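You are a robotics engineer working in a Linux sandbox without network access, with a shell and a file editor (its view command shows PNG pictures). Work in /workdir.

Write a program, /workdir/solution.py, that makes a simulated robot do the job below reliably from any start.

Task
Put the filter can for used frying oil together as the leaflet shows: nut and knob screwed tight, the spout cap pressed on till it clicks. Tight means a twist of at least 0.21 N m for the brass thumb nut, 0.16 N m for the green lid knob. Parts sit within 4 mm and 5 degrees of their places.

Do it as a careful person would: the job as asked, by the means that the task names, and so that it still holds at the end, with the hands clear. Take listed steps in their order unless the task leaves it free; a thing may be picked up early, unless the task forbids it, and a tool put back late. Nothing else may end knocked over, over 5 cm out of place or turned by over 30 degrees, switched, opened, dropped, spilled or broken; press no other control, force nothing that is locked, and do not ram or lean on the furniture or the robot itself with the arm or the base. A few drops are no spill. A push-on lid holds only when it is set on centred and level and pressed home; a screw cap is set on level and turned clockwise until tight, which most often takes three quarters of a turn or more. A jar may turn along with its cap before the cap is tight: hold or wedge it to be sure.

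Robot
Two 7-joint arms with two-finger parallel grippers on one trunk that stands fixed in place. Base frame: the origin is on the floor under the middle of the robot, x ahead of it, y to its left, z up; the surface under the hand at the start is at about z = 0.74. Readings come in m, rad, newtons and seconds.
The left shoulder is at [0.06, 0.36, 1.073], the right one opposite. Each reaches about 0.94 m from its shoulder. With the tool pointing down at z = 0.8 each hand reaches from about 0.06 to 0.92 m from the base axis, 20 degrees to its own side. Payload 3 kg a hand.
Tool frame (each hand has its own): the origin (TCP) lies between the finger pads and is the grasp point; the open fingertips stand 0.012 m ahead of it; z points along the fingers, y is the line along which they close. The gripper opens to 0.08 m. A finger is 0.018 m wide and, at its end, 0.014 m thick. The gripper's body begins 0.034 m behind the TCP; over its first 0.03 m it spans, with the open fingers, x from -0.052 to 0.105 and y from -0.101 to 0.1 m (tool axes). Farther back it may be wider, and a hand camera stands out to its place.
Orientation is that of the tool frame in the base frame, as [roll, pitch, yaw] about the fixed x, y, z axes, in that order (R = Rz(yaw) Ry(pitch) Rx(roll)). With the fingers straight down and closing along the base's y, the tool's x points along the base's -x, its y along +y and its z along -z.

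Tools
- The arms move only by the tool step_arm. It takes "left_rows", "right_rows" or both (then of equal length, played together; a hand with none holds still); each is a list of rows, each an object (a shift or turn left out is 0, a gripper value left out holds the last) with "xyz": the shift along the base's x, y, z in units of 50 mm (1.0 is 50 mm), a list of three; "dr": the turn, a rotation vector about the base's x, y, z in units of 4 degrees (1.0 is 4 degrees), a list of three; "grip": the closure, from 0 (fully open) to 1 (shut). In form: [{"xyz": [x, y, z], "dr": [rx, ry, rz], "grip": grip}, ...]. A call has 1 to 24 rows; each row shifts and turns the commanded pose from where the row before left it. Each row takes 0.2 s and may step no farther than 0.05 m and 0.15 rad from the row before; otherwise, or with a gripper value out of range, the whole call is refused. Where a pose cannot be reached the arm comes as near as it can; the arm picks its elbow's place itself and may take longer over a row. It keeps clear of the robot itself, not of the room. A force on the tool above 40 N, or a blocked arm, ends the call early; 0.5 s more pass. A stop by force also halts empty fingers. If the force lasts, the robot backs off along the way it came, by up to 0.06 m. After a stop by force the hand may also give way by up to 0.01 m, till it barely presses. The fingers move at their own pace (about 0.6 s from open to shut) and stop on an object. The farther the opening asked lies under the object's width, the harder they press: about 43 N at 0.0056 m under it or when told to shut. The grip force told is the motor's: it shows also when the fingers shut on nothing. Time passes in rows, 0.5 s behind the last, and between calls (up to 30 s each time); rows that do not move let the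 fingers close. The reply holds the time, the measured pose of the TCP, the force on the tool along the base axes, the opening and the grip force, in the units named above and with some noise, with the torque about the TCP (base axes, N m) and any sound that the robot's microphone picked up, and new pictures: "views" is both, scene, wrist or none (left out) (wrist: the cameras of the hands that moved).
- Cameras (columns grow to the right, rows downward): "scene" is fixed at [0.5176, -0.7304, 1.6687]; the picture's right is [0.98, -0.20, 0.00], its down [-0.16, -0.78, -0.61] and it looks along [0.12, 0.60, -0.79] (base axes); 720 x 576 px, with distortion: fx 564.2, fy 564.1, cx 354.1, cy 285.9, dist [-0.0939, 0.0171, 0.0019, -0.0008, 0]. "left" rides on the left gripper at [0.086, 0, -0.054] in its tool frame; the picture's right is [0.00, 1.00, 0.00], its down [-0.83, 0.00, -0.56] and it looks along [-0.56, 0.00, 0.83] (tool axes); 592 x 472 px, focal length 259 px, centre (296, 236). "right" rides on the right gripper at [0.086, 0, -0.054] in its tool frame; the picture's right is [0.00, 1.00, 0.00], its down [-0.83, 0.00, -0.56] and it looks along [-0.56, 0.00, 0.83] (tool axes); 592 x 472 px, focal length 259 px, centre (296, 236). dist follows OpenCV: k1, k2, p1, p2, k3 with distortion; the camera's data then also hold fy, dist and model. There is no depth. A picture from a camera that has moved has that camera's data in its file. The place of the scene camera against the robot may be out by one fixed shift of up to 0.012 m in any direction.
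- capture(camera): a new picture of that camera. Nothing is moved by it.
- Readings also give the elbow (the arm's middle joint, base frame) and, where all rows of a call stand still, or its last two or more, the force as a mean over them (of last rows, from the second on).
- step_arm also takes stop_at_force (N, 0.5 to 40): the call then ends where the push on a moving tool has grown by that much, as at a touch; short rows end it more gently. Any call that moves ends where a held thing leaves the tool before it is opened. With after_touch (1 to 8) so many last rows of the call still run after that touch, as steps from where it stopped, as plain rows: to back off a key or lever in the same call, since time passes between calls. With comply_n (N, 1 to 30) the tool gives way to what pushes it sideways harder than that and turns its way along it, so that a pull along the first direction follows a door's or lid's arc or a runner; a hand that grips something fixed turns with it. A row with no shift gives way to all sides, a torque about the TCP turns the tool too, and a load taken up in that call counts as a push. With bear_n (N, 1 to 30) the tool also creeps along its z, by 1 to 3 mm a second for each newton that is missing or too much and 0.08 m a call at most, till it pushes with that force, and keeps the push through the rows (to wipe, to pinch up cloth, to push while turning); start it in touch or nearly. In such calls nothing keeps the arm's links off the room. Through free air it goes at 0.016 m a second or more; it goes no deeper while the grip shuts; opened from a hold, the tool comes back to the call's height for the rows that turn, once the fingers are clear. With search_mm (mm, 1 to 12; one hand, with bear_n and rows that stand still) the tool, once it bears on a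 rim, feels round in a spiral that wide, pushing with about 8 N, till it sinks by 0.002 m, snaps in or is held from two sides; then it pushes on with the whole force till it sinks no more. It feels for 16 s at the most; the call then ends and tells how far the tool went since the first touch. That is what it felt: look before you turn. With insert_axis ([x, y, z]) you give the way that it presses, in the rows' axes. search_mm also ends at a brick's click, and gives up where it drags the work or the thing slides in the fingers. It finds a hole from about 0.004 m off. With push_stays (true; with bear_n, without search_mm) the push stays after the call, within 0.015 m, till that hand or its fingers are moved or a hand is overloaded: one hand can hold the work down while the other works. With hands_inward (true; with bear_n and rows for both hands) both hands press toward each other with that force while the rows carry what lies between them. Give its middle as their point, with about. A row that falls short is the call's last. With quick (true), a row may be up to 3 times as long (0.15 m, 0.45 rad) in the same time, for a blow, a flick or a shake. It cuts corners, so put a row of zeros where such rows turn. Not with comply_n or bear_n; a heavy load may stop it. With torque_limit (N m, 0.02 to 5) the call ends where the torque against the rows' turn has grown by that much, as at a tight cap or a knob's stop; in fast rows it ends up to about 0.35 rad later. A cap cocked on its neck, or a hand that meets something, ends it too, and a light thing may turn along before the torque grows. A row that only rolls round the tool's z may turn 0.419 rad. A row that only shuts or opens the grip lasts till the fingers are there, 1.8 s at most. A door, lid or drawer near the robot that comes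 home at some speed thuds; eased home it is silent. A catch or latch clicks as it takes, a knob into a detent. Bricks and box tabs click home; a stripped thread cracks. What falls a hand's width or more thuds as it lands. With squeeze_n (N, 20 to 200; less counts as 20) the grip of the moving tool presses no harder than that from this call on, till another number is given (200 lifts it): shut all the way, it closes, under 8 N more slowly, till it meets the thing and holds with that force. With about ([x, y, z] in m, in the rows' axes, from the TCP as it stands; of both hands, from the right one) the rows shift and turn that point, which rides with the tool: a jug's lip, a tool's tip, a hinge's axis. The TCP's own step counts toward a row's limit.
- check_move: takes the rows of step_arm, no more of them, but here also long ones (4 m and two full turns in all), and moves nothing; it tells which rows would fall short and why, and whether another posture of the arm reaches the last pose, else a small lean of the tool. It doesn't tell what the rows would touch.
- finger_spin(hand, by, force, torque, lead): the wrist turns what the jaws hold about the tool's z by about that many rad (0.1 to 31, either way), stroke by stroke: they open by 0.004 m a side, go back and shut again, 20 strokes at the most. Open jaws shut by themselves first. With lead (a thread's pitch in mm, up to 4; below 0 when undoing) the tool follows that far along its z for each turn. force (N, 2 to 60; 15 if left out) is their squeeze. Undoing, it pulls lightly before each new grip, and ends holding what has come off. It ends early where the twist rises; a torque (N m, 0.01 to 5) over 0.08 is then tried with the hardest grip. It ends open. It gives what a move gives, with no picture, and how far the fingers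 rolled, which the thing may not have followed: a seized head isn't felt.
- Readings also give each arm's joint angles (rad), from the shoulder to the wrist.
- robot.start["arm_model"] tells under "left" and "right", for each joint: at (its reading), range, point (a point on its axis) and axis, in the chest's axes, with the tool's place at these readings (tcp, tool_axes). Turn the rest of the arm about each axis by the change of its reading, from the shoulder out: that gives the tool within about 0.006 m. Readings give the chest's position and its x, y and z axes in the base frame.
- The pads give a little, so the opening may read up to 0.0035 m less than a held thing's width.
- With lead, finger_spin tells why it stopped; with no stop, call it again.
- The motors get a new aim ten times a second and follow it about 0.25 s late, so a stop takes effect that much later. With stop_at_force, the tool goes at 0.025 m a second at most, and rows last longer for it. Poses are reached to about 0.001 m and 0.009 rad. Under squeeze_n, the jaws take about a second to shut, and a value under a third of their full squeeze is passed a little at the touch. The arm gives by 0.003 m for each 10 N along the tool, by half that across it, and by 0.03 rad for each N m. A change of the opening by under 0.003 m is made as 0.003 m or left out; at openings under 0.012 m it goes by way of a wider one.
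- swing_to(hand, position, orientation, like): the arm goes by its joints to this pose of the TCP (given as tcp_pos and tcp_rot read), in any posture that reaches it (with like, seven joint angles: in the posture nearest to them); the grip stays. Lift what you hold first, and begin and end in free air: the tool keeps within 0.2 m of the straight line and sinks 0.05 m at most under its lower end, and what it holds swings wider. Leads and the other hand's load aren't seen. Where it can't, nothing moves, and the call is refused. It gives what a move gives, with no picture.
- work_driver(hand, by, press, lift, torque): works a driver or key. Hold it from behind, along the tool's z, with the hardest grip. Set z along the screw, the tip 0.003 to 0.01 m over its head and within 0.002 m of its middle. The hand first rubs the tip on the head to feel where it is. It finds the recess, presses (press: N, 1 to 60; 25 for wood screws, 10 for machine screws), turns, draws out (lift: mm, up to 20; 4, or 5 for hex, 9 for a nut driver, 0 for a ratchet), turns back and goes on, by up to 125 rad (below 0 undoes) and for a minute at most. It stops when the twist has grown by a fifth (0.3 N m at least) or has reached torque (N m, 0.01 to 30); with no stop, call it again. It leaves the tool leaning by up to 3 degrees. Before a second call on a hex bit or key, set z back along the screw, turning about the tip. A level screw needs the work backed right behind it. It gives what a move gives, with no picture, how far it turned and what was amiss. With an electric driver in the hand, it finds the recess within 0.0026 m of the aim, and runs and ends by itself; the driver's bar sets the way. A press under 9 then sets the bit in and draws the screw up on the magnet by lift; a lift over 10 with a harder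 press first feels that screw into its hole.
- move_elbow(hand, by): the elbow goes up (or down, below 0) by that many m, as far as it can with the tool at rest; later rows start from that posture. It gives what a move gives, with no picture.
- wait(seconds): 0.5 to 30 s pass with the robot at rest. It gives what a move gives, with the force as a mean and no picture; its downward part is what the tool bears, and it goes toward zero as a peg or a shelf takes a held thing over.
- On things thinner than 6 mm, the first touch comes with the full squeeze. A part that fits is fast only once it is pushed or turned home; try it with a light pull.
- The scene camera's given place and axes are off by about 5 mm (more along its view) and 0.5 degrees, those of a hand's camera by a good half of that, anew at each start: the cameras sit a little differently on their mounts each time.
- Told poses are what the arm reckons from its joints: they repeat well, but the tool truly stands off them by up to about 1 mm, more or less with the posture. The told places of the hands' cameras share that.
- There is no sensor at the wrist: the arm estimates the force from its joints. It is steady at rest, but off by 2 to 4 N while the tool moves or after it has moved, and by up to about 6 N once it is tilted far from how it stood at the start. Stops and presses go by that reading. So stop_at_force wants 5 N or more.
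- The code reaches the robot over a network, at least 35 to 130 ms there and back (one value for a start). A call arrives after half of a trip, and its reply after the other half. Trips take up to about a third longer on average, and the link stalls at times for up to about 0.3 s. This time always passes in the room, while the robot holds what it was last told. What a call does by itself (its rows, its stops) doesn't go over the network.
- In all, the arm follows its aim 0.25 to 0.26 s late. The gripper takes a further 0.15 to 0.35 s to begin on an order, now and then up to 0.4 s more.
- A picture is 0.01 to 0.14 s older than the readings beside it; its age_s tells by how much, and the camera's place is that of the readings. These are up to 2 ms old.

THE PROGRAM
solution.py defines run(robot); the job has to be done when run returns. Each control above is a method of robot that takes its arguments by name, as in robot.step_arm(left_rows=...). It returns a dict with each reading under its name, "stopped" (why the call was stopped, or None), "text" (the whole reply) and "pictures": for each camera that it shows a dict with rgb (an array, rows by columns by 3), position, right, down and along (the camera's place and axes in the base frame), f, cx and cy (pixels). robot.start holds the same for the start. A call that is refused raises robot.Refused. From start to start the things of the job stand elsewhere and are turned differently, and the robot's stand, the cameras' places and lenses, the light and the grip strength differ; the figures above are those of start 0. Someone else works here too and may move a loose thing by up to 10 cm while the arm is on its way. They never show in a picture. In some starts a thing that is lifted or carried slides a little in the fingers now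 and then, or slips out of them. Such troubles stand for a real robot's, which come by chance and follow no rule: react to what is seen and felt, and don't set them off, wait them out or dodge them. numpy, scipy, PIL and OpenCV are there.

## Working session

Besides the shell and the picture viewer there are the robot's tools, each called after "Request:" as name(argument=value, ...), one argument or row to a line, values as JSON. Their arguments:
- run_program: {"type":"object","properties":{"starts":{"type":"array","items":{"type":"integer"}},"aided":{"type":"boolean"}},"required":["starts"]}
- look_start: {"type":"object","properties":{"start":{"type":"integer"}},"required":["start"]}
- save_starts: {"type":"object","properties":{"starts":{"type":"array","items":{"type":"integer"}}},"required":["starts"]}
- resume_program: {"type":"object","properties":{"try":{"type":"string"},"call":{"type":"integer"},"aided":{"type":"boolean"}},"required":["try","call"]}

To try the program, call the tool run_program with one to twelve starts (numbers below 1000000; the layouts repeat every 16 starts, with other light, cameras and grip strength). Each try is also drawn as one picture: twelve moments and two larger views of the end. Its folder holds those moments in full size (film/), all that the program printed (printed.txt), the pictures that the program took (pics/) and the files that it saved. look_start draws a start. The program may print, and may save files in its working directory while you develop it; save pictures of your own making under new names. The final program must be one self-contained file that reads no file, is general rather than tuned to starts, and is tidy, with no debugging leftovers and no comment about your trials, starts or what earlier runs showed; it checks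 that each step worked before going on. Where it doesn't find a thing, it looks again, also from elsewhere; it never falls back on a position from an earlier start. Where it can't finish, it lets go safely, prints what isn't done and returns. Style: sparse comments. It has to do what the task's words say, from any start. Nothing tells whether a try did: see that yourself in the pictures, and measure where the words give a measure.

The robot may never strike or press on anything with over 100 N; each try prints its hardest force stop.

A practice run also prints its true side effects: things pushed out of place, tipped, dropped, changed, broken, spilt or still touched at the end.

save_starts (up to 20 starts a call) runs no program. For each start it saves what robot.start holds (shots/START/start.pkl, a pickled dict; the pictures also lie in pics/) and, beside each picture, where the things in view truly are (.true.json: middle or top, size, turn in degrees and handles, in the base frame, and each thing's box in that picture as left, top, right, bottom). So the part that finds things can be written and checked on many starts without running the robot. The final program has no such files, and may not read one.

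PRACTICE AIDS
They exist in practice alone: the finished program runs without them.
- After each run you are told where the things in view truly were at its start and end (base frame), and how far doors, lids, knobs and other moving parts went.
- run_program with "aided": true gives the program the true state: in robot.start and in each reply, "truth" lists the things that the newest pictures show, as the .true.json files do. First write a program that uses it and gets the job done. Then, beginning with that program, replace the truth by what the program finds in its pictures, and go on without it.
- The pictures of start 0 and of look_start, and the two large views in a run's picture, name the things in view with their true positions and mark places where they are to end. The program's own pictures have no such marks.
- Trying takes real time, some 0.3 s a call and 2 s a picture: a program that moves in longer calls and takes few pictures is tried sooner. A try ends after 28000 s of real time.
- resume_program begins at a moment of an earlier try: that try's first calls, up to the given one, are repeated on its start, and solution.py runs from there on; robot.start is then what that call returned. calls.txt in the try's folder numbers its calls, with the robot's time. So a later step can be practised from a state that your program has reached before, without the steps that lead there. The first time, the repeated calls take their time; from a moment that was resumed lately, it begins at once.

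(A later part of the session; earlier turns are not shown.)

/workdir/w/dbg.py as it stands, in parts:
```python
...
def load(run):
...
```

```bash
cd /workdir; for r in 24 25; do echo == $r; grep -n -B6 -A6 "STOP" runs/032_start$r/dbg.txt | cut -c1-220 | head -70; done
```

```text
== 24
38-[274 c130 v27 r294]   load hold [ 0.2 -0.   8.4] 0.2 seen [-1.2  0.1  9.5] 1.5 true [-0.3  0.1  8.1] tilt 0.3/0 q 0.78 op 28.9 F 22.9
39-[274 c130 v27 r294] PUT_IN RIGHT
40-[284 c133 v28 r305]   load hold [ 0.2 -0.   8.4] 0.2 seen [-1.2  0.1  9.5] 1.5 true [-0.4 -0.4  9. ] tilt 0.1/0 q 0.71 op 28.9 F 22.2
41-[284 c133 v28 r305]   level bowl [697.4  18.7 819.6] err [ 0.3 -0.3 -0.4] tilt 0.1/0 q [0.74, 0.75, 0.88]
42-[297 c143 v28 r318]   lowered to [0.2 0.6 7.6] F [-0.2  1.   0.4]
43-[458 c220 v28 r485]   elbow right [ 319.1 -233.1 1226.1]
44:[576 c300 v28 r580] STOP stopped in row 8 (right hand): the force on the tool passed its limit at 40 N (the readings are from after the stop); the commanded pose is now the me
45-[606 c321 v28 r609]   strokes L-0.04 L-0.03 L0.01 L0.06 L-0.04 L-0.04 L0.00 L-0.08 L0.20 s0.22 s0.01 s0.33 s0.19 s-0.06 s0.16 s0.13 s0.19 s-0.09 s0.23 s0.28
46-[606 c321 v28 r609] CHECK_FITTED RIGHT NUT
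47-[614 c325 v30 r615]   level bowl [699.   19.1 819.6] err [ 0.1  0.2 -0.4] tilt 0.1/0 q [0.71, 0.82]
48-[614 c325 v30 r615]   spout 86 85.0
49-[614 c325 v30 r615]   FITTED nut [-0.1 -0.3 -0. ] 0
50-[614 c325 v30 r615] PICK SIEVE
== 25
7-[35 c20 v6 r64]   plan left lean 0 cost 0.0
8-[71 c26 v8 r86]   loose err [0.3 0.  0.2] tilt 0.1/0 q [0.83, 0.85]
9-[71 c26 v8 r86]   plan left lean 0 cost 0.0
10-[80 c30 v9 r91]   loose err [ 0.4  0.1 -0.2] tilt 0.1/0 q [0.8, 0.84, 0.78]
11-[93 c42 v11 r104]   load hold [ -0.2 -64.3  31.2] 0.7 seen [ -0.2 -64.3  31.2] 0.7 true [ -0.1 -64.8  30.1] tilt 0.6/0 q 0.73 op 3.6 F 25.8
12-[93 c42 v11 r104] PUT_IN LEFT
13:[98 c43 v11 r109] STOP stopped in row 18 (left hand): the held thing left the tool; the commanded pose is now the measured one
14-[98 c43 v11 r109] !! Lost the bowl slipped out of the fingers ['travel', 'follow', 'step', '__init__'] op 3.6
15-[98 c43 v11 r109] SURVEY BOWL
16-[118 c54 v14 r126]   elbow left [  40.9  421.9 1392.9]
17-[133 c63 v17 r158]   spout 97 96.0
18-[133 c63 v17 r166]    0.54 can err [0.2 2.1 0. ] tilt 0.0/0 | sieve err [0.7 1.1 1.3] tilt 0.7/0 | lid err [ 1.9 -0.2 -1.9] tilt 4.3/5 | bowl err [0.8 0.8 0.3] tilt 35.4/35 | cartridge err [0.6 0.8 0. ] tilt 0.0/0 | k
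19-[177 c72 v19 r191]   elbow left [  42.   417.1 1394. ]
--
89-[800 c314 v72 r826]   load hold [-0.8 -0.   7.7] -0.1 seen [-1.8 -0.   8.4] 0.7 true [-0.5 -0.2  7.4] tilt 0.1/0 q 0.76 op 28.8 F 26.2
90-[800 c314 v72 r826] PUT_IN RIGHT
91-[808 c317 v73 r835]   load hold [-0.8 -0.   7.7] -0.1 seen [-1.8 -0.   8.4] 0.7 true [-1.2  0.6  8. ] tilt 0.2/0 q 0.79 op 28.8 F 26.0
92-[808 c317 v73 r835]   level bowl [615.2 -41.2 819.7] err [-0.6 -0.2 -0.3] tilt 0.2/0 q [0.82]
93-[817 c324 v73 r845]   lowered to [ 0.1 -0.2  7.4] F [ 1.3 -1.  -1.9]
94-[914 c369 v73 r931]   elbow right [ 283.  -291.1 1300.9]
95:[1032 c436 v73 r1035] STOP stopped in row 7 (right hand): the force on the tool passed its limit at 40 N (the readings are from after the stop); the commanded pose is now the me
96-[1072 c464 v73 r1068]   strokes L-0.02 L-0.04 L0.01 L0.00 L-0.02 L-0.01 L0.04 L0.01 L0.16 s0.24 s0.16 s0.24 s0.03 s0.42 s0.15 s0.37
97-[1072 c464 v73 r1068] CHECK_FITTED RIGHT NUT
98-[1080 c468 v75 r1072]   level bowl [615.6 -39.4 819.9] err [ 0.6  0.6 -0.1] tilt 0.0/0 q [0.84, 0.82]
99-[1080 c468 v75 r1072]   spout 93 93.0
100-[1080 c468 v75 r1073]   FITTED nut [-0.9 -0.3 -0. ] 0
101-[1080 c468 v75 r1073] PICK SIEVE
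--
169-[1647 c739 v116 r1576]   loose err [0.7 0.3 0.1] tilt 0.0/0 q [0.82, 0.82]
170-[1647 c739 v116 r1583]   plan right lean -25 cost 13.5
171-[1665 c743 v117 r1590]   loose err [0.7 0.3 0. ] tilt 0.0/0 q [0.82, 0.8, 0.76]
172-[1679 c756 v119 r1600]   load hold [ 2.4 -0.   6.2] -24.9 seen [6.3 0.3 2.7] -22.7 true [ 2.4 -0.1  6. ] tilt 0.2/0 q 0.61 op 21.3 F 25.6
173-[1679 c756 v119 r1600] PUT_IN RIGHT
174-[1679 c756 v119 r1600] PUT_DOWN RIGHT
175:[1690 c758 v119 r1612] STOP stopped in row 3 (right hand): the held thing left the tool; the commanded pose is now the measured one
176-[1690 c758 v119 r1612]   >> heard: thud
177-[1690 c758 v119 r1612] !! Lost the cap slipped out of the fingers ['travel', 'follow', 'step', '__init__'] op 21.3
178-[1690 c758 v119 r1612] SURVEY CAP
179-[1715 c770 v122 r1625]   elbow left [  41.9  407.  1396. ]
180-[1730 c779 v125 r1639]   spout 90 92.0
181-[1730 c779 v125 r1643]    0.84 lid err [0.9 0.4 0.5] tilt 0.0/0 | cap err [ 1.4  0.5 -1.2] tilt 89.5/90
```

```bash
cd /workdir && cut -c1-200 runs/032_start25/dbg.txt | grep -v "level\|spout" | head -150
```

```text
[0 c0 v0 r0] SURVEY BOWL
[35 c20 v6 r19]   calib 0.87 [-5.7  3.7  4. ] [-0.6 -0.4 -0.2]
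[35 c20 v6 r20]   calib 0.74 [-2.7  1.5  7.5] [ 0.2 -0.1 -0.1]
[35 c20 v6 r64]    0.8 can err [1.1 1.8 0. ] tilt 0.0/0 | sieve err [0.9 0.7 0.8] tilt 0.7/0 | lid err [ 2.2 -0.4 -2.4] tilt 4.6/5 | bowl err [ 1.7 -0.5  0.4] tilt 0.3/0 | cartridge err [0.9 0.4 0. ] 
[35 c20 v6 r64] PICK BOWL
[35 c20 v6 r64]   plan left lean 0 cost 0.0
[71 c26 v8 r86]   loose err [0.3 0.  0.2] tilt 0.1/0 q [0.83, 0.85]
[71 c26 v8 r86]   plan left lean 0 cost 0.0
[80 c30 v9 r91]   loose err [ 0.4  0.1 -0.2] tilt 0.1/0 q [0.8, 0.84, 0.78]
[93 c42 v11 r104]   load hold [ -0.2 -64.3  31.2] 0.7 seen [ -0.2 -64.3  31.2] 0.7 true [ -0.1 -64.8  30.1] tilt 0.6/0 q 0.73 op 3.6 F 25.8
[93 c42 v11 r104] PUT_IN LEFT
[98 c43 v11 r109] STOP stopped in row 18 (left hand): the held thing left the tool; the commanded pose is now the measured one
[98 c43 v11 r109] !! Lost the bowl slipped out of the fingers ['travel', 'follow', 'step', '__init__'] op 3.6
[98 c43 v11 r109] SURVEY BOWL
[118 c54 v14 r126]   elbow left [  40.9  421.9 1392.9]
[133 c63 v17 r166]    0.54 can err [0.2 2.1 0. ] tilt 0.0/0 | sieve err [0.7 1.1 1.3] tilt 0.7/0 | lid err [ 1.9 -0.2 -1.9] tilt 4.3/5 | bowl err [0.8 0.8 0.3] tilt 35.4/35 | cartridge err [0.6 0.8 0.
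[177 c72 v19 r191]   elbow left [  42.   417.1 1394. ]
[196 c82 v23 r297]    0.56 can err [-0.   2.1  0. ] tilt 0.0/0 | sieve err [-0.1  1.7  1.8] tilt 0.3/0 | lid err [ 1.5 -0.6 -0.3] tilt 4.4/5 | bowl err [0.  0.5 0.5] tilt 35.6/35 | cartridge err [-0. 
[233 c84 v23 r311]   elbow right [  40.9 -422.  1393. ]
[266 c103 v29 r408]    0.52 can err [0.1 2.1 0. ] tilt 0.0/0 | sieve err [0.1 1.5 1.5] tilt 0.3/0 | lid err [ 1.7 -0.6 -0.4] tilt 4.9/5 | bowl err [0.3 0.6 0.4] tilt 35.5/35 | cartridge err [0.1 0.9 0
[266 c103 v29 r408] PICK BOWL
[266 c103 v29 r409]   plan left lean 10 cost 4.1
[312 c109 v31 r443]   loose err [ 0.2  0.1 -0.3] tilt 35.3/35 q [0.5, 0.86]
[312 c109 v31 r443]   plan left lean 10 cost 4.1
[324 c113 v32 r450]   loose err [-0.1  0.4 -0.4] tilt 35.7/35 q [0.45, 0.85, 0.8]
[338 c126 v34 r461]   load hold [-5.3 64.3 32.6] 9.7 seen [-5.3 64.3 32.6] 9.7 true [-5.3 64.9 31.7] tilt 35.9/36 q 0.72 op 3.3 F 26.2
[338 c126 v34 r461] PUT_IN LEFT
[344 c128 v35 r467]   load hold [-5.7 64.  33.1] 9.5 seen [-5.7 64.  33.1] 9.5 true [-5.8 64.3 32.4] tilt 0.4/0 q 0.72 op 3.3 F 26.0
[357 c136 v35 r478]   lowered to [ 0.2 -0.1 -0.3] F [ 0.9 -2.   1. ]
[360 c139 v35 r480] CHECK_FITTED LEFT BOWL
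[369 c143 v37 r485]   FITTED bowl [ 0.2 -0.3 -0. ] 0
[369 c143 v37 r485] PICK CARTRIDGE
[369 c143 v37 r490] MAKE_ROOM CARTRIDGE
[369 c143 v37 r530]   shift [-35. -30.   0.]
[415 c149 v39 r550] TAKE_HANDLE RIGHT
[436 c162 v39 r561]   clasp 13.8
[442 c165 v39 r565] !! Lost the can had to be moved for the cartridge ['pick', 'plan', '__init__'] op 13.8
[442 c165 v39 r565] SURVEY CARTRIDGE
[453 c169 v39 r571]   MOVED can [0.647, -0.012, 0.795] -> [0.615, -0.042, 0.795] tilt 0 yaw -83.0 -83.0
[481 c185 v45 r602]    0.79 bowl err [ 0.2 -0.2  0. ] tilt 0.0/0 | sieve err [1. 1. 1.] tilt 0.8/0 | lid err [ 1.8 -0.1 -1.8] tilt 4.4/5 | knob err [ 1.6  0.1 -0. ] tilt 0.0/0 | nut err [ 1.8  0.7 -0.
[481 c185 v45 r602] PICK CARTRIDGE
[481 c185 v45 r604]   plan left lean -30 cost 14.0
[521 c192 v46 r622]   elbow left [ 282.8  187.  1238. ]
[522 c193 v47 r625]   loose err [-0.2  0.5  0.1] tilt 0.0/0 q [0.74, 0.76]
[522 c193 v47 r627]   plan left lean -30 cost 14.1
[537 c197 v48 r635]   loose err [-0.2  0.4  0.1] tilt 0.0/0 q [0.76, 0.75, 0.66]
[549 c207 v50 r643]   load hold [ 9.9 -0.  18.3] -29.7 seen [ 9.7  0.1 19.1] -29.7 true [10.3  0.4 18.5] tilt 0.3/0 q 0.6 op 56.7 F 25.5
[549 c207 v50 r643] PUT_IN LEFT
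[549 c207 v50 r643] PUT_DOWN LEFT
[566 c211 v50 r657] SET_DOWN LEFT
[574 c215 v50 r662] PICK CARTRIDGE
[574 c215 v50 r662]   plan right lean 0 cost 2.7
[596 c222 v51 r674]   elbow right [ 185.2 -259.9 1358.1]
[598 c224 v52 r679]   loose err [0.3 0.3 0. ] tilt 0.0/0 q [0.7, 0.8]
[598 c224 v52 r679]   plan right lean 0 cost 2.7
[609 c228 v53 r686]   loose err [ 0.2  0.1 -0.1] tilt 0.0/0 q [0.66, 0.81, 0.66]
[623 c240 v55 r695]   load hold [ 0.5 -0.  16.6] 0.0 seen [ 0.6  0.2 17.1] 0.7 true [ 1.3 -0.1 16.4] tilt 0.1/0 q 0.58 op 56.4 F 25.6
[623 c240 v55 r695] PUT_IN RIGHT
[628 c242 v56 r700]   load hold [ 0.5 -0.  16.6] 0.0 seen [ 0.6  0.2 17.1] 0.7 true [ 0.6  0.4 16.8] tilt 0.2/0 q 0.59 op 56.4 F 26.2
[643 c252 v56 r710]   lowered to [ 0.   0.4 14.5] F [ 3.8 -2.3 -0.9]
[645 c254 v56 r712] CHECK_FITTED RIGHT CARTRIDGE
[656 c258 v58 r718]   FITTED cartridge [ 1.2 -0.3 -0. ] 0
[656 c258 v58 r718] PICK NUT
[656 c258 v58 r722]   plan right lean 15 cost 11.8
[674 c264 v60 r733]   loose err [0.8 0.6 0. ] tilt 0.0/0 q [0.78, 0.71]
[674 c264 v60 r735]   plan right lean 20 cost 11.8
[692 c269 v60 r743]   MOVED nut [0.517, -0.341, 0.757] -> [0.592, -0.34, 0.757] tilt 0 yaw 96.0 103.0
[692 c269 v61 r744] !! Lost the nut is not where it was ['pick', 'measure_loose', 'check_seen', '__init__'] op 56.4
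[692 c269 v61 r744] SURVEY NUT
[701 c272 v61 r748]   elbow right [  42.2 -412.9 1395.1]
[735 c291 v67 r792]    0.78 sieve err [1. 1. 1.] tilt 0.9/0 | lid err [ 1.9 -0.4 -2.2] tilt 4.9/5 | bowl err [ 0.5 -0.9  0. ] tilt 0.0/0 | knob err [ 0.7  0.1 -0. ] tilt 0.0/0 | cap err [ 1.3 -0.5  0.
[735 c291 v67 r792] PICK NUT
[735 c291 v67 r792]   plan right lean 0 cost 2.2
[776 c297 v69 r810]   loose err [0.8 0.  0. ] tilt 0.0/0 q [0.73, 0.75]
[776 c297 v69 r811]   plan right lean 0 cost 2.2
[785 c301 v70 r815]   loose err [0.8 0.1 0. ] tilt 0.0/0 q [0.73, 0.75, 0.74]
[800 c314 v72 r826]   load hold [-0.8 -0.   7.7] -0.1 seen [-1.8 -0.   8.4] 0.7 true [-0.5 -0.2  7.4] tilt 0.1/0 q 0.76 op 28.8 F 26.2
[800 c314 v72 r826] PUT_IN RIGHT
[808 c317 v73 r835]   load hold [-0.8 -0.   7.7] -0.1 seen [-1.8 -0.   8.4] 0.7 true [-1.2  0.6  8. ] tilt 0.2/0 q 0.79 op 28.8 F 26.0
[817 c324 v73 r845]   lowered to [ 0.1 -0.2  7.4] F [ 1.3 -1.  -1.9]
[914 c369 v73 r931]   elbow right [ 283.  -291.1 1300.9]
[1032 c436 v73 r1035] STOP stopped in row 7 (right hand): the force on the tool passed its limit at 40 N (the readings are from after the stop); the commanded pose is now the me
[1072 c464 v73 r1068]   strokes L-0.02 L-0.04 L0.01 L0.00 L-0.02 L-0.01 L0.04 L0.01 L0.16 s0.24 s0.16 s0.24 s0.03 s0.42 s0.15 s0.37
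[1072 c464 v73 r1068] CHECK_FITTED RIGHT NUT
[1080 c468 v75 r1073]   FITTED nut [-0.9 -0.3 -0. ] 0
[1080 c468 v75 r1073] PICK SIEVE
[1080 c468 v75 r1073]   plan right lean 0 cost 0.4
[1094 c474 v77 r1082]   loose err [-0.2  0.8  1.1] tilt 0.1/0 q [0.81, 0.89]
[1094 c474 v77 r1082]   plan right lean 0 cost 0.4
[1104 c478 v78 r1087]   loose err [-0.1  0.7  0.8] tilt 0.1/0 q [0.8, 0.89, 0.69]
[1118 c491 v80 r1095]   load hold [-0.1 56.8 18.4] 0.3 seen [-0.1 56.8 18.4] 0.3 true [ 0.2 56.4 17.7] tilt 0.7/1 q 0.57 op 3.3 F 25.8
[1118 c491 v80 r1095] PUT_IN RIGHT
[1126 c494 v81 r1102]   load hold [ 0.1 57.1 18.3] 0.1 seen [ 0.1 57.1 18.3] 0.1 true [-0.1 56.8 18.5] tilt 0.5/0 q 0.55 op 3.3 F 26.4
[1137 c504 v81 r1111]   lowered to [-0.1  0.3 19.1] F [0.4 0.4 0.7]
[1140 c507 v81 r1113] CHECK_FITTED RIGHT SIEVE
[1148 c511 v83 r1118]   FITTED sieve [ 0.1 -0.3 -0.5] 0
[1148 c511 v83 r1118] PICK LID
[1148 c511 v83 r1118]   plan left lean 15 cost 0.9
[1166 c518 v85 r1127]   loose err [ 1.1 -0.1  0.2] tilt 4.6/5 q [0.88, 0.82]
[1166 c518 v85 r1128]   plan left lean 15 cost 0.9
[1176 c522 v86 r1132]   loose err [ 0.8 -0.3 -0.8] tilt 4.6/5 q [0.83, 0.74, 0.76]
[1190 c535 v88 r1142]   load hold [-3.   0.  12.9] 15.3 seen [-3.   0.  12.9] 15.3 true [-2.4  0.5 11.3] tilt 4.9/5 q 0.8 op 25.2 F 25.9
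[1190 c535 v88 r1142] PUT_IN LEFT
[1199 c539 v89 r1148]   load hold [-2.8  0.  13.4] 15.3 seen [-2.8  0.  13.4] 15.3 true [-2.  -0.6 11.7] tilt 0.4/1 q 0.79 op 25.2 F 26.1
[1208 c546 v89 r1155]   lowered to [ 0.  -0.8 -1.7] F [ 1.  -1.3  2.4]
[1211 c549 v89 r1157] CHECK_FITTED LEFT LID
[1219 c553 v91 r1162]   FITTED lid [ 0.1 -0.3 -0.5] 0
[1219 c553 v91 r1162] PICK KNOB
[1219 c553 v91 r1163]   plan right lean 15 cost 11.2
[1241 c560 v93 r1174]   loose err [0.7 0.4 0. ] tilt 0.0/0 q [0.64, 0.67]
[1241 c560 v93 r1176]   plan right lean 15 cost 11.2
[1256 c565 v94 r1182]   loose err [0.5 0.4 0. ] tilt 0.0/0 q [0.62, 0.69, 0.62]
[1271 c578 v96 r1191]   load hold [-3.  -0.  10.6] 15.0 seen [-1.2  0.1  9. ] 12.6 true [-2.7  0.3 10.8] tilt 0.1/0 q 0.67 op 30.9 F 25.9
[1271 c578 v96 r1191] PUT_IN RIGHT
[1271 c578 v96 r1191] PUT_DOWN RIGHT
[1282 c580 v96 r1200] SET_DOWN RIGHT
[1290 c584 v96 r1207] PICK KNOB
[1290 c584 v96 r1207]   plan right lean 0 cost 2.1
[1295 c587 v96 r1210]   elbow right [ 217.  -254.  1338.9]
[1301 c590 v97 r1214]   elbow right [ 231.  -285.  1341.1]
[1304 c592 v98 r1224]   loose err [0.2 0.7 0. ] tilt 0.0/0 q [0.58, 0.53]
[1304 c592 v98 r1224]   plan right lean 0 cost 2.1
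[1320 c596 v99 r1235]   loose err [0.2 0.7 0. ] tilt 0.0/0 q [0.58, 0.54, 0.62]
[1335 c609 v101 r1247]   load hold [ 0.2 -0.   8.5] 0.1 seen [ 2.2 -0.1  7.4] -0.3 true [0.8 0.  9.2] tilt 0.2/0 q 0.51 op 30.9 F 26.1
[1335 c609 v101 r1247] PUT_IN RIGHT
[1342 c612 v102 r1255]   load hold [ 0.2 -0.   8.5] 0.1 seen [ 2.2 -0.1  7.4] -0.3 true [-0.1  0.1  8.6] tilt 0.1/0 q 0.45 op 30.6 F 26.5
[1351 c619 v102 r1265]   lowered to [0.  0.6 3.5] F [ 1.5 -0.5 -0.3]
[1465 c676 v102 r1377]   strokes L0.02 L-0.03 L-0.01 L-0.05 L0.20 s0.26 s0.26
[1465 c676 v102 r1377] CHECK_FITTED RIGHT KNOB
[1473 c680 v104 r1382]   FITTED knob [1.1 1.7 0. ] 0
[1473 c680 v104 r1382] PICK CAP
[1473 c680 v104 r1390] MAKE_ROOM CAP
[1473 c680 v104 r1453]   shift [ 0. 60.  0.]
[1513 c685 v106 r1475] TAKE_HANDLE RIGHT
[1535 c699 v106 r1491]   clasp 13.8
[1542 c702 v106 r1502] !! Lost the can had to be moved for the cap ['pick', 'plan', '__init__'] op 13.8
[1542 c702 v106 r1502] SURVEY CAP
[1552 c706 v106 r1510]   MOVED can [0.616, -0.041, 0.795] -> [0.618, 0.017, 0.795] tilt 0 yaw -87.0 -88.0
[1581 c722 v112 r1538]    0.88 lid err [0.9 0.5 0.5] tilt 0.0/0 | cap err [1.4 0.1 0. ] tilt 0.0/0
[1581 c722 v112 r1538] PICK CAP
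[1581 c722 v112 r1544]   plan right lean -25 cost 13.6
[1618 c730 v114 r1560]   elbow left [  41.   419.1 1393.9]
[1647 c739 v116 r1576]   loose err [0.7 0.3 0.1] tilt 0.0/0 q [0.82, 0.82]
[1647 c739 v116 r1583]   plan right lean -25 cost 13.5
[1665 c743 v117 r1590]   loose err [0.7 0.3 0. ] tilt 0.0/0 q [0.82, 0.8, 0.76]
[1679 c756 v119 r1600]   load hold [ 2.4 -0.   6.2] -24.9 seen [6.3 0.3 2.7] -22.7 true [ 2.4 -0.1  6. ] tilt 0.2/0 q 0.61 op 21.3 F 25.6
[1679 c756 v119 r1600] PUT_IN RIGHT
[1679 c756 v119 r1600] PUT_DOWN RIGHT
[1690 c758 v119 r1612] STOP stopped in row 3 (right hand): the held thing left the tool; the commanded pose is now the measured one
[1690 c758 v119 r1612]   >> heard: thud
```

```bash
cd /workdir && cat > w/tr.py <<'E'
import pickle,sys,numpy as np
np.set_printoptions(precision=1,suppress=True,linewidth=220)
d=pickle.load(open(f'/workdir/runs/{sys.argv[1]}/dbg.pkl','rb')); h=sys.argv[2]
for k,(t,n,tag,a) in enumerate(d['trace'],1):
    if int(sys.argv[3])<=k<=int(sys.argv[4]):
        x=a[h]; print(k,round(t,1),n[:4],x[:3]*1000,np.degrees(x[3:6]),'el',np.round(x[6:9]*1000),'q',np.round(np.degrees(x[9:16])),'F',x[16:19],'op',round(x[19]*1000,1))
E
python w/tr.py 032_start24 right 225 321
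```

```text
225 462.7 step [697.2  18.  871.9] [-179.9    0.6   21.5] el [ 321. -233. 1222.] q [  23.   48.   11.   76.   -9.   57. -166.] F [0.5 0.6 0. ] op 28.9
226 468.1 step [697.9  18.4 870.3] [179.8   0.6 129.8] el [ 276. -158. 1212.] q [ 51.  52. -28.  76.  25.  58.  69.] F [-0.8  0.9  7.5] op 28.9
227 469.7 step [697.8  18.3 870.2] [179.9   0.6 129.8] el [ 275. -158. 1212.] q [ 51.  52. -28.  76.  25.  58.  69.] F [-0.6  1.8 -0.7] op 43.7
228 470.8 step [697.4  17.7 876.8] [179.8   0.6 129.8] el [ 274. -159. 1216.] q [ 51.  51. -28.  76.  25.  59.  69.] F [ 1.   0.  -2.4] op 43.7
229 473.9 step [696.7  19.7 876.2] [-179.8   -0.1 -131.8] el [ 294. -190. 1225.] q [ 39.  48. -12.  76.  10.  57. -22.] F [ 1.6  1.2 -0.6] op 43.7
230 474.8 step [697.9  17.9 870.7] [-179.9   -0.2 -132. ] el [ 296. -190. 1222.] q [ 39.  48. -11.  76.  10.  57. -22.] F [-0.2 -0.3  1.9] op 43.7
231 475.6 step [697.2  19.3 871.3] [-179.9   -0.2 -132. ] el [ 295. -190. 1222.] q [ 39.  48. -11.  76.  10.  57. -22.] F [ 1.5  1.3 -0.3] op 43.7
232 476.4 step [697.9  18.2 871.7] [-179.9    0.4 -131.5] el [ 295. -191. 1224.] q [ 39.  48. -11.  77.  10.  56. -23.] F [ 0.2  2.  -0.2] op 43.7
233 477.3 step [697.   19.1 871.4] [ 179.7   -0.2 -132. ] el [ 296. -191. 1222.] q [ 39.  48. -11.  76.  10.  57. -22.] F [ 0.9  1.6 -0.2] op 43.7
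234 479.0 step [697.1  19.  871.3] [ 179.6   -0.2 -132. ] el [ 296. -191. 1222.] q [ 39.  48. -11.  76.  10.  57. -22.] F [ 1.5  1.9 -0.1] op 29.3
235 481.4 step [698.6  19.6 870.2] [179.5   0.5 174.4] el [ 286. -175. 1218.] q [ 45.  50. -19.  76.  18.  56.  27.] F [-0.3  0.9 15.2] op 28.9
236 483.0 step [698.6  19.1 870.1] [179.5   0.4 174.4] el [ 286. -175. 1219.] q [ 45.  50. -19.  76.  18.  56.  28.] F [-1.9  0.8  0.9] op 43.7
237 484.0 step [696.5  18.9 871.8] [179.9   0.2 173.9] el [ 285. -175. 1220.] q [ 45.  49. -19.  76.  17.  57.  28.] F [0.6 1.7 0.2] op 43.7
238 488.2 step [696.9  18.4 875.4] [179.7  -0.6 -42.4] el [ 314. -223. 1226.] q [  27.   47.    6.   76.   -6.   57. -104.] F [0.8 1.2 1.2] op 43.7
239 489.0 step [697.6  19.5 871.5] [-179.8    0.   -42.6] el [ 315. -224. 1224.] q [  26.   48.    6.   76.   -5.   56. -104.] F [-1.7  1.2  0. ] op 43.7
240 489.9 step [697.   18.6 871.7] [-179.9    0.5  -42. ] el [ 316. -225. 1225.] q [  26.   48.    6.   76.   -5.   56. -105.] F [ 0.7  0.3 -0.8] op 43.7
241 490.8 step [697.1  18.8 870.7] [179.7  -0.1 -42.6] el [ 315. -223. 1224.] q [  27.   48.    6.   76.   -6.   56. -104.] F [-0.3  2.6  0.6] op 43.7
242 491.6 step [697.   18.5 870.6] [-179.8   -0.1  -42.6] el [ 315. -224. 1225.] q [  26.   48.    6.   77.   -5.   56. -104.] F [-0.1  1.7  1.2] op 43.7
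243 492.8 step [697.   18.6 870.7] [-179.8   -0.1  -42.6] el [ 315. -224. 1225.] q [  26.   48.    6.   77.   -5.   56. -104.] F [-0.1  1.1  0.6] op 29.3
244 495.2 step [698.1  22.7 870.1] [-179.1    0.3  -96.3] el [ 305. -205. 1224.] q [ 33.  48.  -3.  76.   2.  55. -54.] F [-0.3  6.1 15.3] op 28.9
245 496.8 step [698.9  21.9 870.1] [-179.1    0.3  -96.3] el [ 305. -206. 1224.] q [ 33.  48.  -3.  76.   2.  55. -54.] F [ 0.3  1.2 -0.7] op 43.7
246 497.8 step [697.1  18.1 871.3] [-179.8    0.1  -96.2] el [ 305. -208. 1226.] q [ 33.  47.  -3.  77.   2.  55. -54.] F [-0.6  1.8  0.4] op 43.7
247 499.5 step [697.6  18.9 875. ] [ 180.    -0.1 -132.3] el [ 299. -197. 1225.] q [ 37.  48.  -8.  76.   7.  57. -21.] F [ 0.7  1.5 -1.6] op 43.7
248 500.4 step [697.1  19.1 870.7] [ 180.    -0.1 -131.7] el [ 299. -196. 1223.] q [ 37.  48.  -8.  76.   7.  56. -21.] F [0.4 0.3 0.5] op 43.7
249 501.2 step [697.3  18.9 870.7] [ 179.9   -0.1 -131.7] el [ 299. -196. 1223.] q [ 37.  48.  -8.  76.   7.  56. -21.] F [0.4 0.4 0.4] op 43.7
250 502.4 step [697.3  18.9 870.8] [ 180.    -0.1 -131.7] el [ 299. -196. 1223.] q [ 37.  48.  -8.  76.   7.  56. -21.] F [0.2 0.4 0.7] op 28.9
251 504.8 step [699.1  20.  870. ] [179.3   0.5 175. ] el [ 290. -181. 1220.] q [ 43.  49. -16.  76.  15.  56.  28.] F [-2.7  1.1 16.2] op 28.9
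252 506.4 step [698.9  19.9 869.8] [179.3   0.4 175. ] el [ 290. -181. 1221.] q [ 43.  49. -16.  76.  15.  56.  28.] F [0.6 2.6 0. ] op 43.7
253 507.4 step [697.8  18.2 871.8] [-180.     0.1  174.1] el [ 289. -181. 1221.] q [ 43.  49. -17.  76.  15.  57.  29.] F [1.2 1.3 0. ] op 43.7
254 511.6 step [697.1  18.6 875.1] [-179.9   -0.1  -42. ] el [ 318. -230. 1226.] q [  24.   48.    9.   76.   -8.   56. -103.] F [-0.1  1.7 -0.4] op 43.7
255 512.4 step [697.3  18.5 870.8] [-180.    -0.1  -42.6] el [ 319. -230. 1224.] q [  24.   48.    9.   76.   -8.   56. -103.] F [1.1 1.3 0.2] op 43.7
256 513.6 step [697.3  18.5 871.1] [-180.    -0.1  -42.6] el [ 318. -230. 1224.] q [  24.   48.    9.   76.   -8.   56. -103.] F [0.2 0.3 1. ] op 29.3
257 516.0 step [699.1  21.  870. ] [-179.3    0.3  -96.4] el [ 309. -212. 1224.] q [ 31.  48.   0.  76.  -0.  55. -53.] F [-0.4  1.6 14.3] op 29.6
258 518.1 step [699.  21. 870.] [-179.3    0.3  -96.3] el [ 309. -212. 1224.] q [ 31.  48.   0.  76.  -0.  55. -53.] F [-1.3 -0.4 -1. ] op 43.7
259 519.1 step [697.2  18.3 871.4] [-179.9    0.1  -96.8] el [ 308. -213. 1226.] q [ 30.  47.   0.  77.  -0.  56. -52.] F [ 0.9  2.5 -1.5] op 43.7
260 520.7 step [697.   18.7 874.9] [ 179.9   -0.1 -131.7] el [ 302. -202. 1226.] q [ 35.  47.  -6.  76.   5.  57. -20.] F [1.6 1.2 0.7] op 43.7
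261 521.5 step [697.6  19.6 870.8] [ 179.9   -0.1 -131.7] el [ 303. -202. 1223.] q [ 35.  48.  -5.  76.   5.  56. -20.] F [0.  1.3 1.9] op 43.7
262 522.3 step [697.9  18.1 871.1] [ 179.9   -0.1 -131.7] el [ 303. -202. 1224.] q [ 34.  48.  -5.  76.   5.  56. -20.] F [0.6 2.6 0.5] op 43.7
263 523.1 step [696.6  18.8 870.9] [ 179.8    0.3 -131.7] el [ 302. -203. 1226.] q [ 35.  47.  -5.  77.   5.  55. -20.] F [-1.5 -0.6  0.3] op 43.7
264 523.9 step [697.4  18.3 871. ] [-179.6    0.  -132.3] el [ 302. -201. 1225.] q [ 35.  48.  -6.  77.   5.  56. -19.] F [ 1.1  1.2 -1.6] op 43.7
265 525.1 step [697.1  18.3 871. ] [-179.7   -0.1 -132.2] el [ 302. -201. 1225.] q [ 35.  48.  -6.  77.   5.  56. -19.] F [1.5 2.  0. ] op 29.6
266 527.5 step [698.8  19.7 866.2] [180.    0.4 174.4] el [ 294. -184. 1218.] q [ 41.  49. -14.  76.  13.  56.  30.] F [-2.1  1.5 11.1] op 29.3
267 529.1 step [698.8  19.6 866.2] [180.    0.4 174.4] el [ 293. -184. 1218.] q [ 41.  49. -14.  76.  13.  56.  30.] F [-0.9  0.8  1.2] op 44.1
268 530.1 step [697.4  18.8 870. ] [-179.8    0.   173.9] el [ 292. -185. 1221.] q [ 41.  49. -14.  76.  13.  57.  30.] F [ 1.1  0.7 -1.4] op 44.1
269 534.4 step [697.5  18.9 875.4] [-179.9   -0.3  -42.3] el [ 320. -234. 1225.] q [  23.   48.   11.   76.  -10.   56. -102.] F [1.6 0.4 0.5] op 44.1
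270 535.1 step [697.7  18.6 871.6] [-179.9    0.2  -42.4] el [ 322. -234. 1223.] q [  23.   48.   11.   76.  -10.   56. -102.] F [0.3 2.1 1.5] op 44.1
271 536.0 step [697.3  17.9 871.2] [-179.9    0.2  -42.4] el [ 321. -235. 1223.] q [  22.   48.   11.   76.  -10.   56. -102.] F [-0.2  2.6 -0.2] op 44.1
272 536.8 step [697.3  19.  871. ] [179.8  -0.1 -42.4] el [ 321. -233. 1222.] q [  23.   48.   11.   76.  -10.   57. -102.] F [ 0.  -0.3 -0.9] op 44.1
273 538.5 step [697.1  19.6 871.2] [179.8  -0.3 -42.4] el [ 321. -233. 1222.] q [  23.   48.   11.   76.  -10.   57. -102.] F [0.4 0.  1.8] op 29.6
274 540.9 step [699.3  21.4 870.2] [-179.2    0.2  -96. ] el [ 311. -216. 1223.] q [ 29.  48.   2.  76.  -2.  55. -52.] F [ 1.4  0.3 17.4] op 28.9
275 542.5 step [698.9  21.3 870.1] [-179.2    0.2  -96. ] el [ 311. -216. 1224.] q [ 29.  48.   2.  76.  -3.  55. -52.] F [0.  0.4 0.2] op 43.7
276 543.5 step [697.5  19.3 870.3] [-179.9    0.   -96.5] el [ 311. -217. 1224.] q [ 29.  48.   2.  76.  -2.  56. -52.] F [-1.8  1.4 -1.7] op 43.7
277 545.1 step [696.9  18.8 875.2] [ 179.6    0.  -132.1] el [ 304. -207. 1226.] q [ 33.  47.  -3.  76.   3.  56. -19.] F [-0.5  1.2 -2.8] op 43.7
278 546.0 step [697.6  18.5 870.5] [-179.9    0.1 -131.4] el [ 305. -206. 1225.] q [ 33.  48.  -3.  76.   3.  56. -19.] F [0.7 1.  1.8] op 43.7
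279 546.8 step [697.5  18.6 870.6] [-179.9    0.1 -131.9] el [ 305. -206. 1225.] q [ 33.  48.  -3.  76.   3.  56. -19.] F [0.7 0.8 1.1] op 43.7
280 547.6 step [696.8  19.3 871.7] [-179.8   -0.5 -131.9] el [ 305. -205. 1224.] q [ 33.  48.  -3.  76.   3.  57. -19.] F [ 0.1 -0.1 -0.7] op 43.7
281 548.4 step [697.4  18.6 870.6] [ 179.6    0.  -131.9] el [ 306. -206. 1224.] q [ 33.  48.  -3.  76.   3.  56. -19.] F [ 0.9  0.5 -0.2] op 43.7
282 549.6 step [697.5  18.4 870.7] [ 179.7    0.  -131.9] el [ 305. -206. 1224.] q [ 33.  48.  -3.  76.   3.  56. -19.] F [-0.8  0.4 -1.6] op 29.3
283 552.0 step [699.6  19.1 865.8] [180.    0.5 174.8] el [ 296. -188. 1219.] q [ 39.  49. -12.  76.  11.  56.  31.] F [-0.7 -0.5 16.2] op 29.3
284 553.6 step [699.6  19.1 865.8] [180.    0.5 174.8] el [ 296. -188. 1219.] q [ 39.  49. -12.  76.  11.  56.  31.] F [-0.4 -0.1 -0.5] op 44.5
285 554.7 step [696.7  18.1 866.4] [179.9   0.  174.3] el [ 295. -189. 1221.] q [ 39.  49. -12.  77.  11.  56.  31.] F [ 0.6  1.7 -1.3] op 44.5
286 558.9 step [697.   18.2 876.1] [179.9  -0.1 -42.3] el [ 324. -241. 1224.] q [  20.   48.   14.   76.  -13.   57. -100.] F [ 1.   0.3 -1.3] op 44.5
287 559.7 step [697.6  18.7 871.4] [179.9  -0.1 -42.5] el [ 325. -240. 1221.] q [  20.   49.   14.   76.  -13.   57. -100.] F [0.2 0.9 0.3] op 44.5
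288 560.5 step [697.1  19.1 870.4] [179.9   0.4 -42.5] el [ 326. -240. 1221.] q [  20.   49.   15.   76.  -13.   57. -100.] F [ 0.1  0.4 -0.2] op 44.5
289 561.3 step [697.7  18.4 871.4] [-180.    -0.1  -42.5] el [ 325. -240. 1221.] q [  20.   49.   14.   76.  -13.   57. -100.] F [0.1 0.8 1.9] op 44.5
290 562.1 step [696.9  19.2 871.1] [179.9  -0.1 -42.5] el [ 325. -240. 1222.] q [  20.   49.   14.   76.  -13.   57. -100.] F [ 0.6 -0.6 -1.7] op 44.5
291 563.5 step [697.   19.6 871.4] [179.9  -0.1 -42.5] el [ 325. -240. 1222.] q [  20.   49.   14.   76.  -13.   57. -100.] F [-0.6  0.   2.6] op 29.6
292 565.9 step [699.4  21.5 870.1] [-178.9    0.2  -95.9] el [ 315. -221. 1223.] q [ 27.  48.   5.  76.  -5.  55. -50.] F [ 2.7  4.8 19.3] op 28.9
293 567.6 step [699.7  21.9 869.6] [-179.     0.2  -95.9] el [ 315. -221. 1223.] q [ 27.  48.   5.  76.  -5.  55. -50.] F [ 0.5  1.2 -0.1] op 43.7
294 568.6 step [697.5  18.9 866.6] [179.9  -0.1 -96.4] el [ 316. -222. 1222.] q [ 27.  48.   6.  76.  -5.  56. -50.] F [-0.5  1.7 -1.6] op 43.7
295 570.2 step [697.6  18.2 876.5] [-179.9    0.1 -132.1] el [ 307. -212. 1228.] q [ 31.  47.  -1.  77.   0.  56. -17.] F [ 1.6  2.3 -2.1] op 43.7
296 571.0 step [696.7  19.1 870.8] [-179.8    0.1 -131.8] el [ 308. -211. 1226.] q [ 31.  47.  -0.  77.   0.  56. -17.] F [1.  0.7 0.6] op 43.7
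297 571.8 step [697.5  18.5 871.1] [ 179.6    0.  -131.8] el [ 309. -212. 1224.] q [ 31.  48.  -0.  76.   1.  56. -18.] F [-0.9  0.6 -0.1] op 43.7
298 572.6 step [697.5  18.5 870.9] [-179.8    0.1 -131.8] el [ 308. -211. 1225.] q [ 31.  48.  -0.  77.   0.  56. -17.] F [-0.1  0.9 -0.1] op 43.7
299 574.4 step [697.5  18.8 871. ] [-179.8   -0.4 -131.8] el [ 308. -211. 1224.] q [ 31.  48.  -1.  76.   0.  57. -17.] F [-0.2  2.5 -0.3] op 29.3
300 576.4 step [700.3  20.7 868.5] [ 179.9    0.4 -158.5] el [ 305. -202. 1221.] q [34. 48. -5. 76.  4. 56.  7.] F [-0.9  0.6 -0.8] op 28.9
301 577.6 step [700.2  20.8 869.9] [ 179.8    0.4 -158.5] el [ 304. -202. 1222.] q [34. 48. -5. 76.  4. 56.  7.] F [ 0.3  2.1 -2. ] op 43.7
302 578.6 step [700.1  20.5 881.3] [ 179.9    0.4 -158.5] el [ 302. -204. 1227.] q [34. 47. -5. 76.  4. 57.  7.] F [-0.1  2.1 -2.9] op 43.7
303 582.2 step [697.2  19.6 876.2] [-179.8   -0.1  -42.1] el [ 326. -244. 1223.] q [  19.   48.   17.   76.  -15.   57. -100.] F [-0.2  1.4  0.1] op 43.7
304 583.1 step [697.7  18.9 870.6] [179.8   0.2 -42.5] el [ 328. -243. 1219.] q [  19.   49.   16.   76.  -15.   57. -100.] F [ 0.5  0.2 -1.3] op 43.7
305 583.9 step [697.5  18.6 870.5] [179.8   0.2 -42.4] el [ 328. -244. 1219.] q [  19.   49.   16.   76.  -15.   57. -100.] F [ 0.5  0.  -1.5] op 43.7
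306 584.7 step [697.5  18.9 871.8] [179.8  -0.3 -42.4] el [ 327. -243. 1221.] q [ 19.  49.  16.  76. -15.  57. -99.] F [ 1.1  1.2 -1.3] op 43.7
307 585.5 step [696.9  18.1 871. ] [-179.7   -0.3  -42.5] el [ 326. -245. 1223.] q [ 19.  49.  16.  77. -15.  56. -99.] F [ 1.5  1.9 -0.6] op 43.7
308 587.2 step [697.2  18.5 870.9] [-179.8   -0.2  -42.4] el [ 327. -244. 1222.] q [ 19.  49.  16.  77. -15.  56. -99.] F [ 3.2  2.8 -0.5] op 28.9
309 589.6 step [700.2  22.5 869.7] [-178.8    0.3  -95.7] el [ 317. -225. 1222.] q [ 26.  48.   7.  76.  -7.  55. -50.] F [ 2.9  4.1 19.8] op 29.6
310 591.7 step [700.1  22.5 869.7] [-178.7    0.3  -95.7] el [ 317. -225. 1223.] q [ 26.  48.   7.  76.  -7.  55. -50.] F [-0.3 -0.2 -1.2] op 43.7
311 592.7 step [696.6  17.9 866.3] [-179.8    0.1  -96.3] el [ 317. -226. 1224.] q [ 25.  48.   7.  77.  -7.  55. -50.] F [0.  0.6 0.1] op 43.7
312 594.3 step [697.5  18.9 874.5] [ 179.9   -0.1 -132.2] el [ 310. -215. 1226.] q [ 30.  47.   1.  76.  -1.  56. -17.] F [0.7 1.1 0.3] op 43.7
313 595.1 step [697.6  19.1 871.8] [-179.5    0.  -131.4] el [ 309. -214. 1225.] q [ 30.  48.   1.  76.  -2.  56. -17.] F [ 1.9  1.8 -1. ] op 43.7
314 595.9 step [696.9  18.7 870.3] [-180.    -0.1 -131.9] el [ 310. -215. 1225.] q [ 30.  48.   1.  76.  -1.  56. -17.] F [ 2.4 -0.3 -0.4] op 43.7
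315 596.7 step [696.7  18.6 871.7] [-180.    -0.1 -131.9] el [ 310. -215. 1225.] q [ 30.  48.   1.  76.  -1.  56. -17.] F [ 2.2 -0.2 -0.8] op 43.7
316 597.6 step [698.2  19.  870.7] [ 179.9    0.4 -131.9] el [ 310. -215. 1225.] q [ 30.  48.   1.  77.  -1.  55. -17.] F [ 0.1  1.1 -0.5] op 43.7
317 598.8 step [698.1  18.9 870.7] [ 179.9    0.4 -131.9] el [ 310. -215. 1225.] q [ 30.  48.   1.  77.  -1.  55. -17.] F [-0.6  0.7 -0.2] op 29.3
318 601.2 step [701.1  19.9 866. ] [-180.     0.5  175.1] el [ 302. -196. 1218.] q [36. 49. -8. 75.  7. 56. 32.] F [ 1.   2.1 23.8] op 29.3
319 603.2 step [700.8  19.9 866. ] [-180.     0.5  175.1] el [ 302. -196. 1219.] q [36. 49. -8. 76.  7. 56. 32.] F [ 0.5  0.9 -0.9] op 44.1
320 604.2 step [699.1  19.2 866. ] [-180.     0.4  174.4] el [ 301. -196. 1221.] q [36. 48. -8. 76.  7. 55. 33.] F [4.1 1.8 4.1] op 44.1
321 605.8 step [697.7  18.6 902.7] [179.8   0.3 174.3] el [ 293. -202. 1238.] q [36. 45. -8. 76.  7. 58. 33.] F [ 0.1  2.1 -3.2] op 44.1
```

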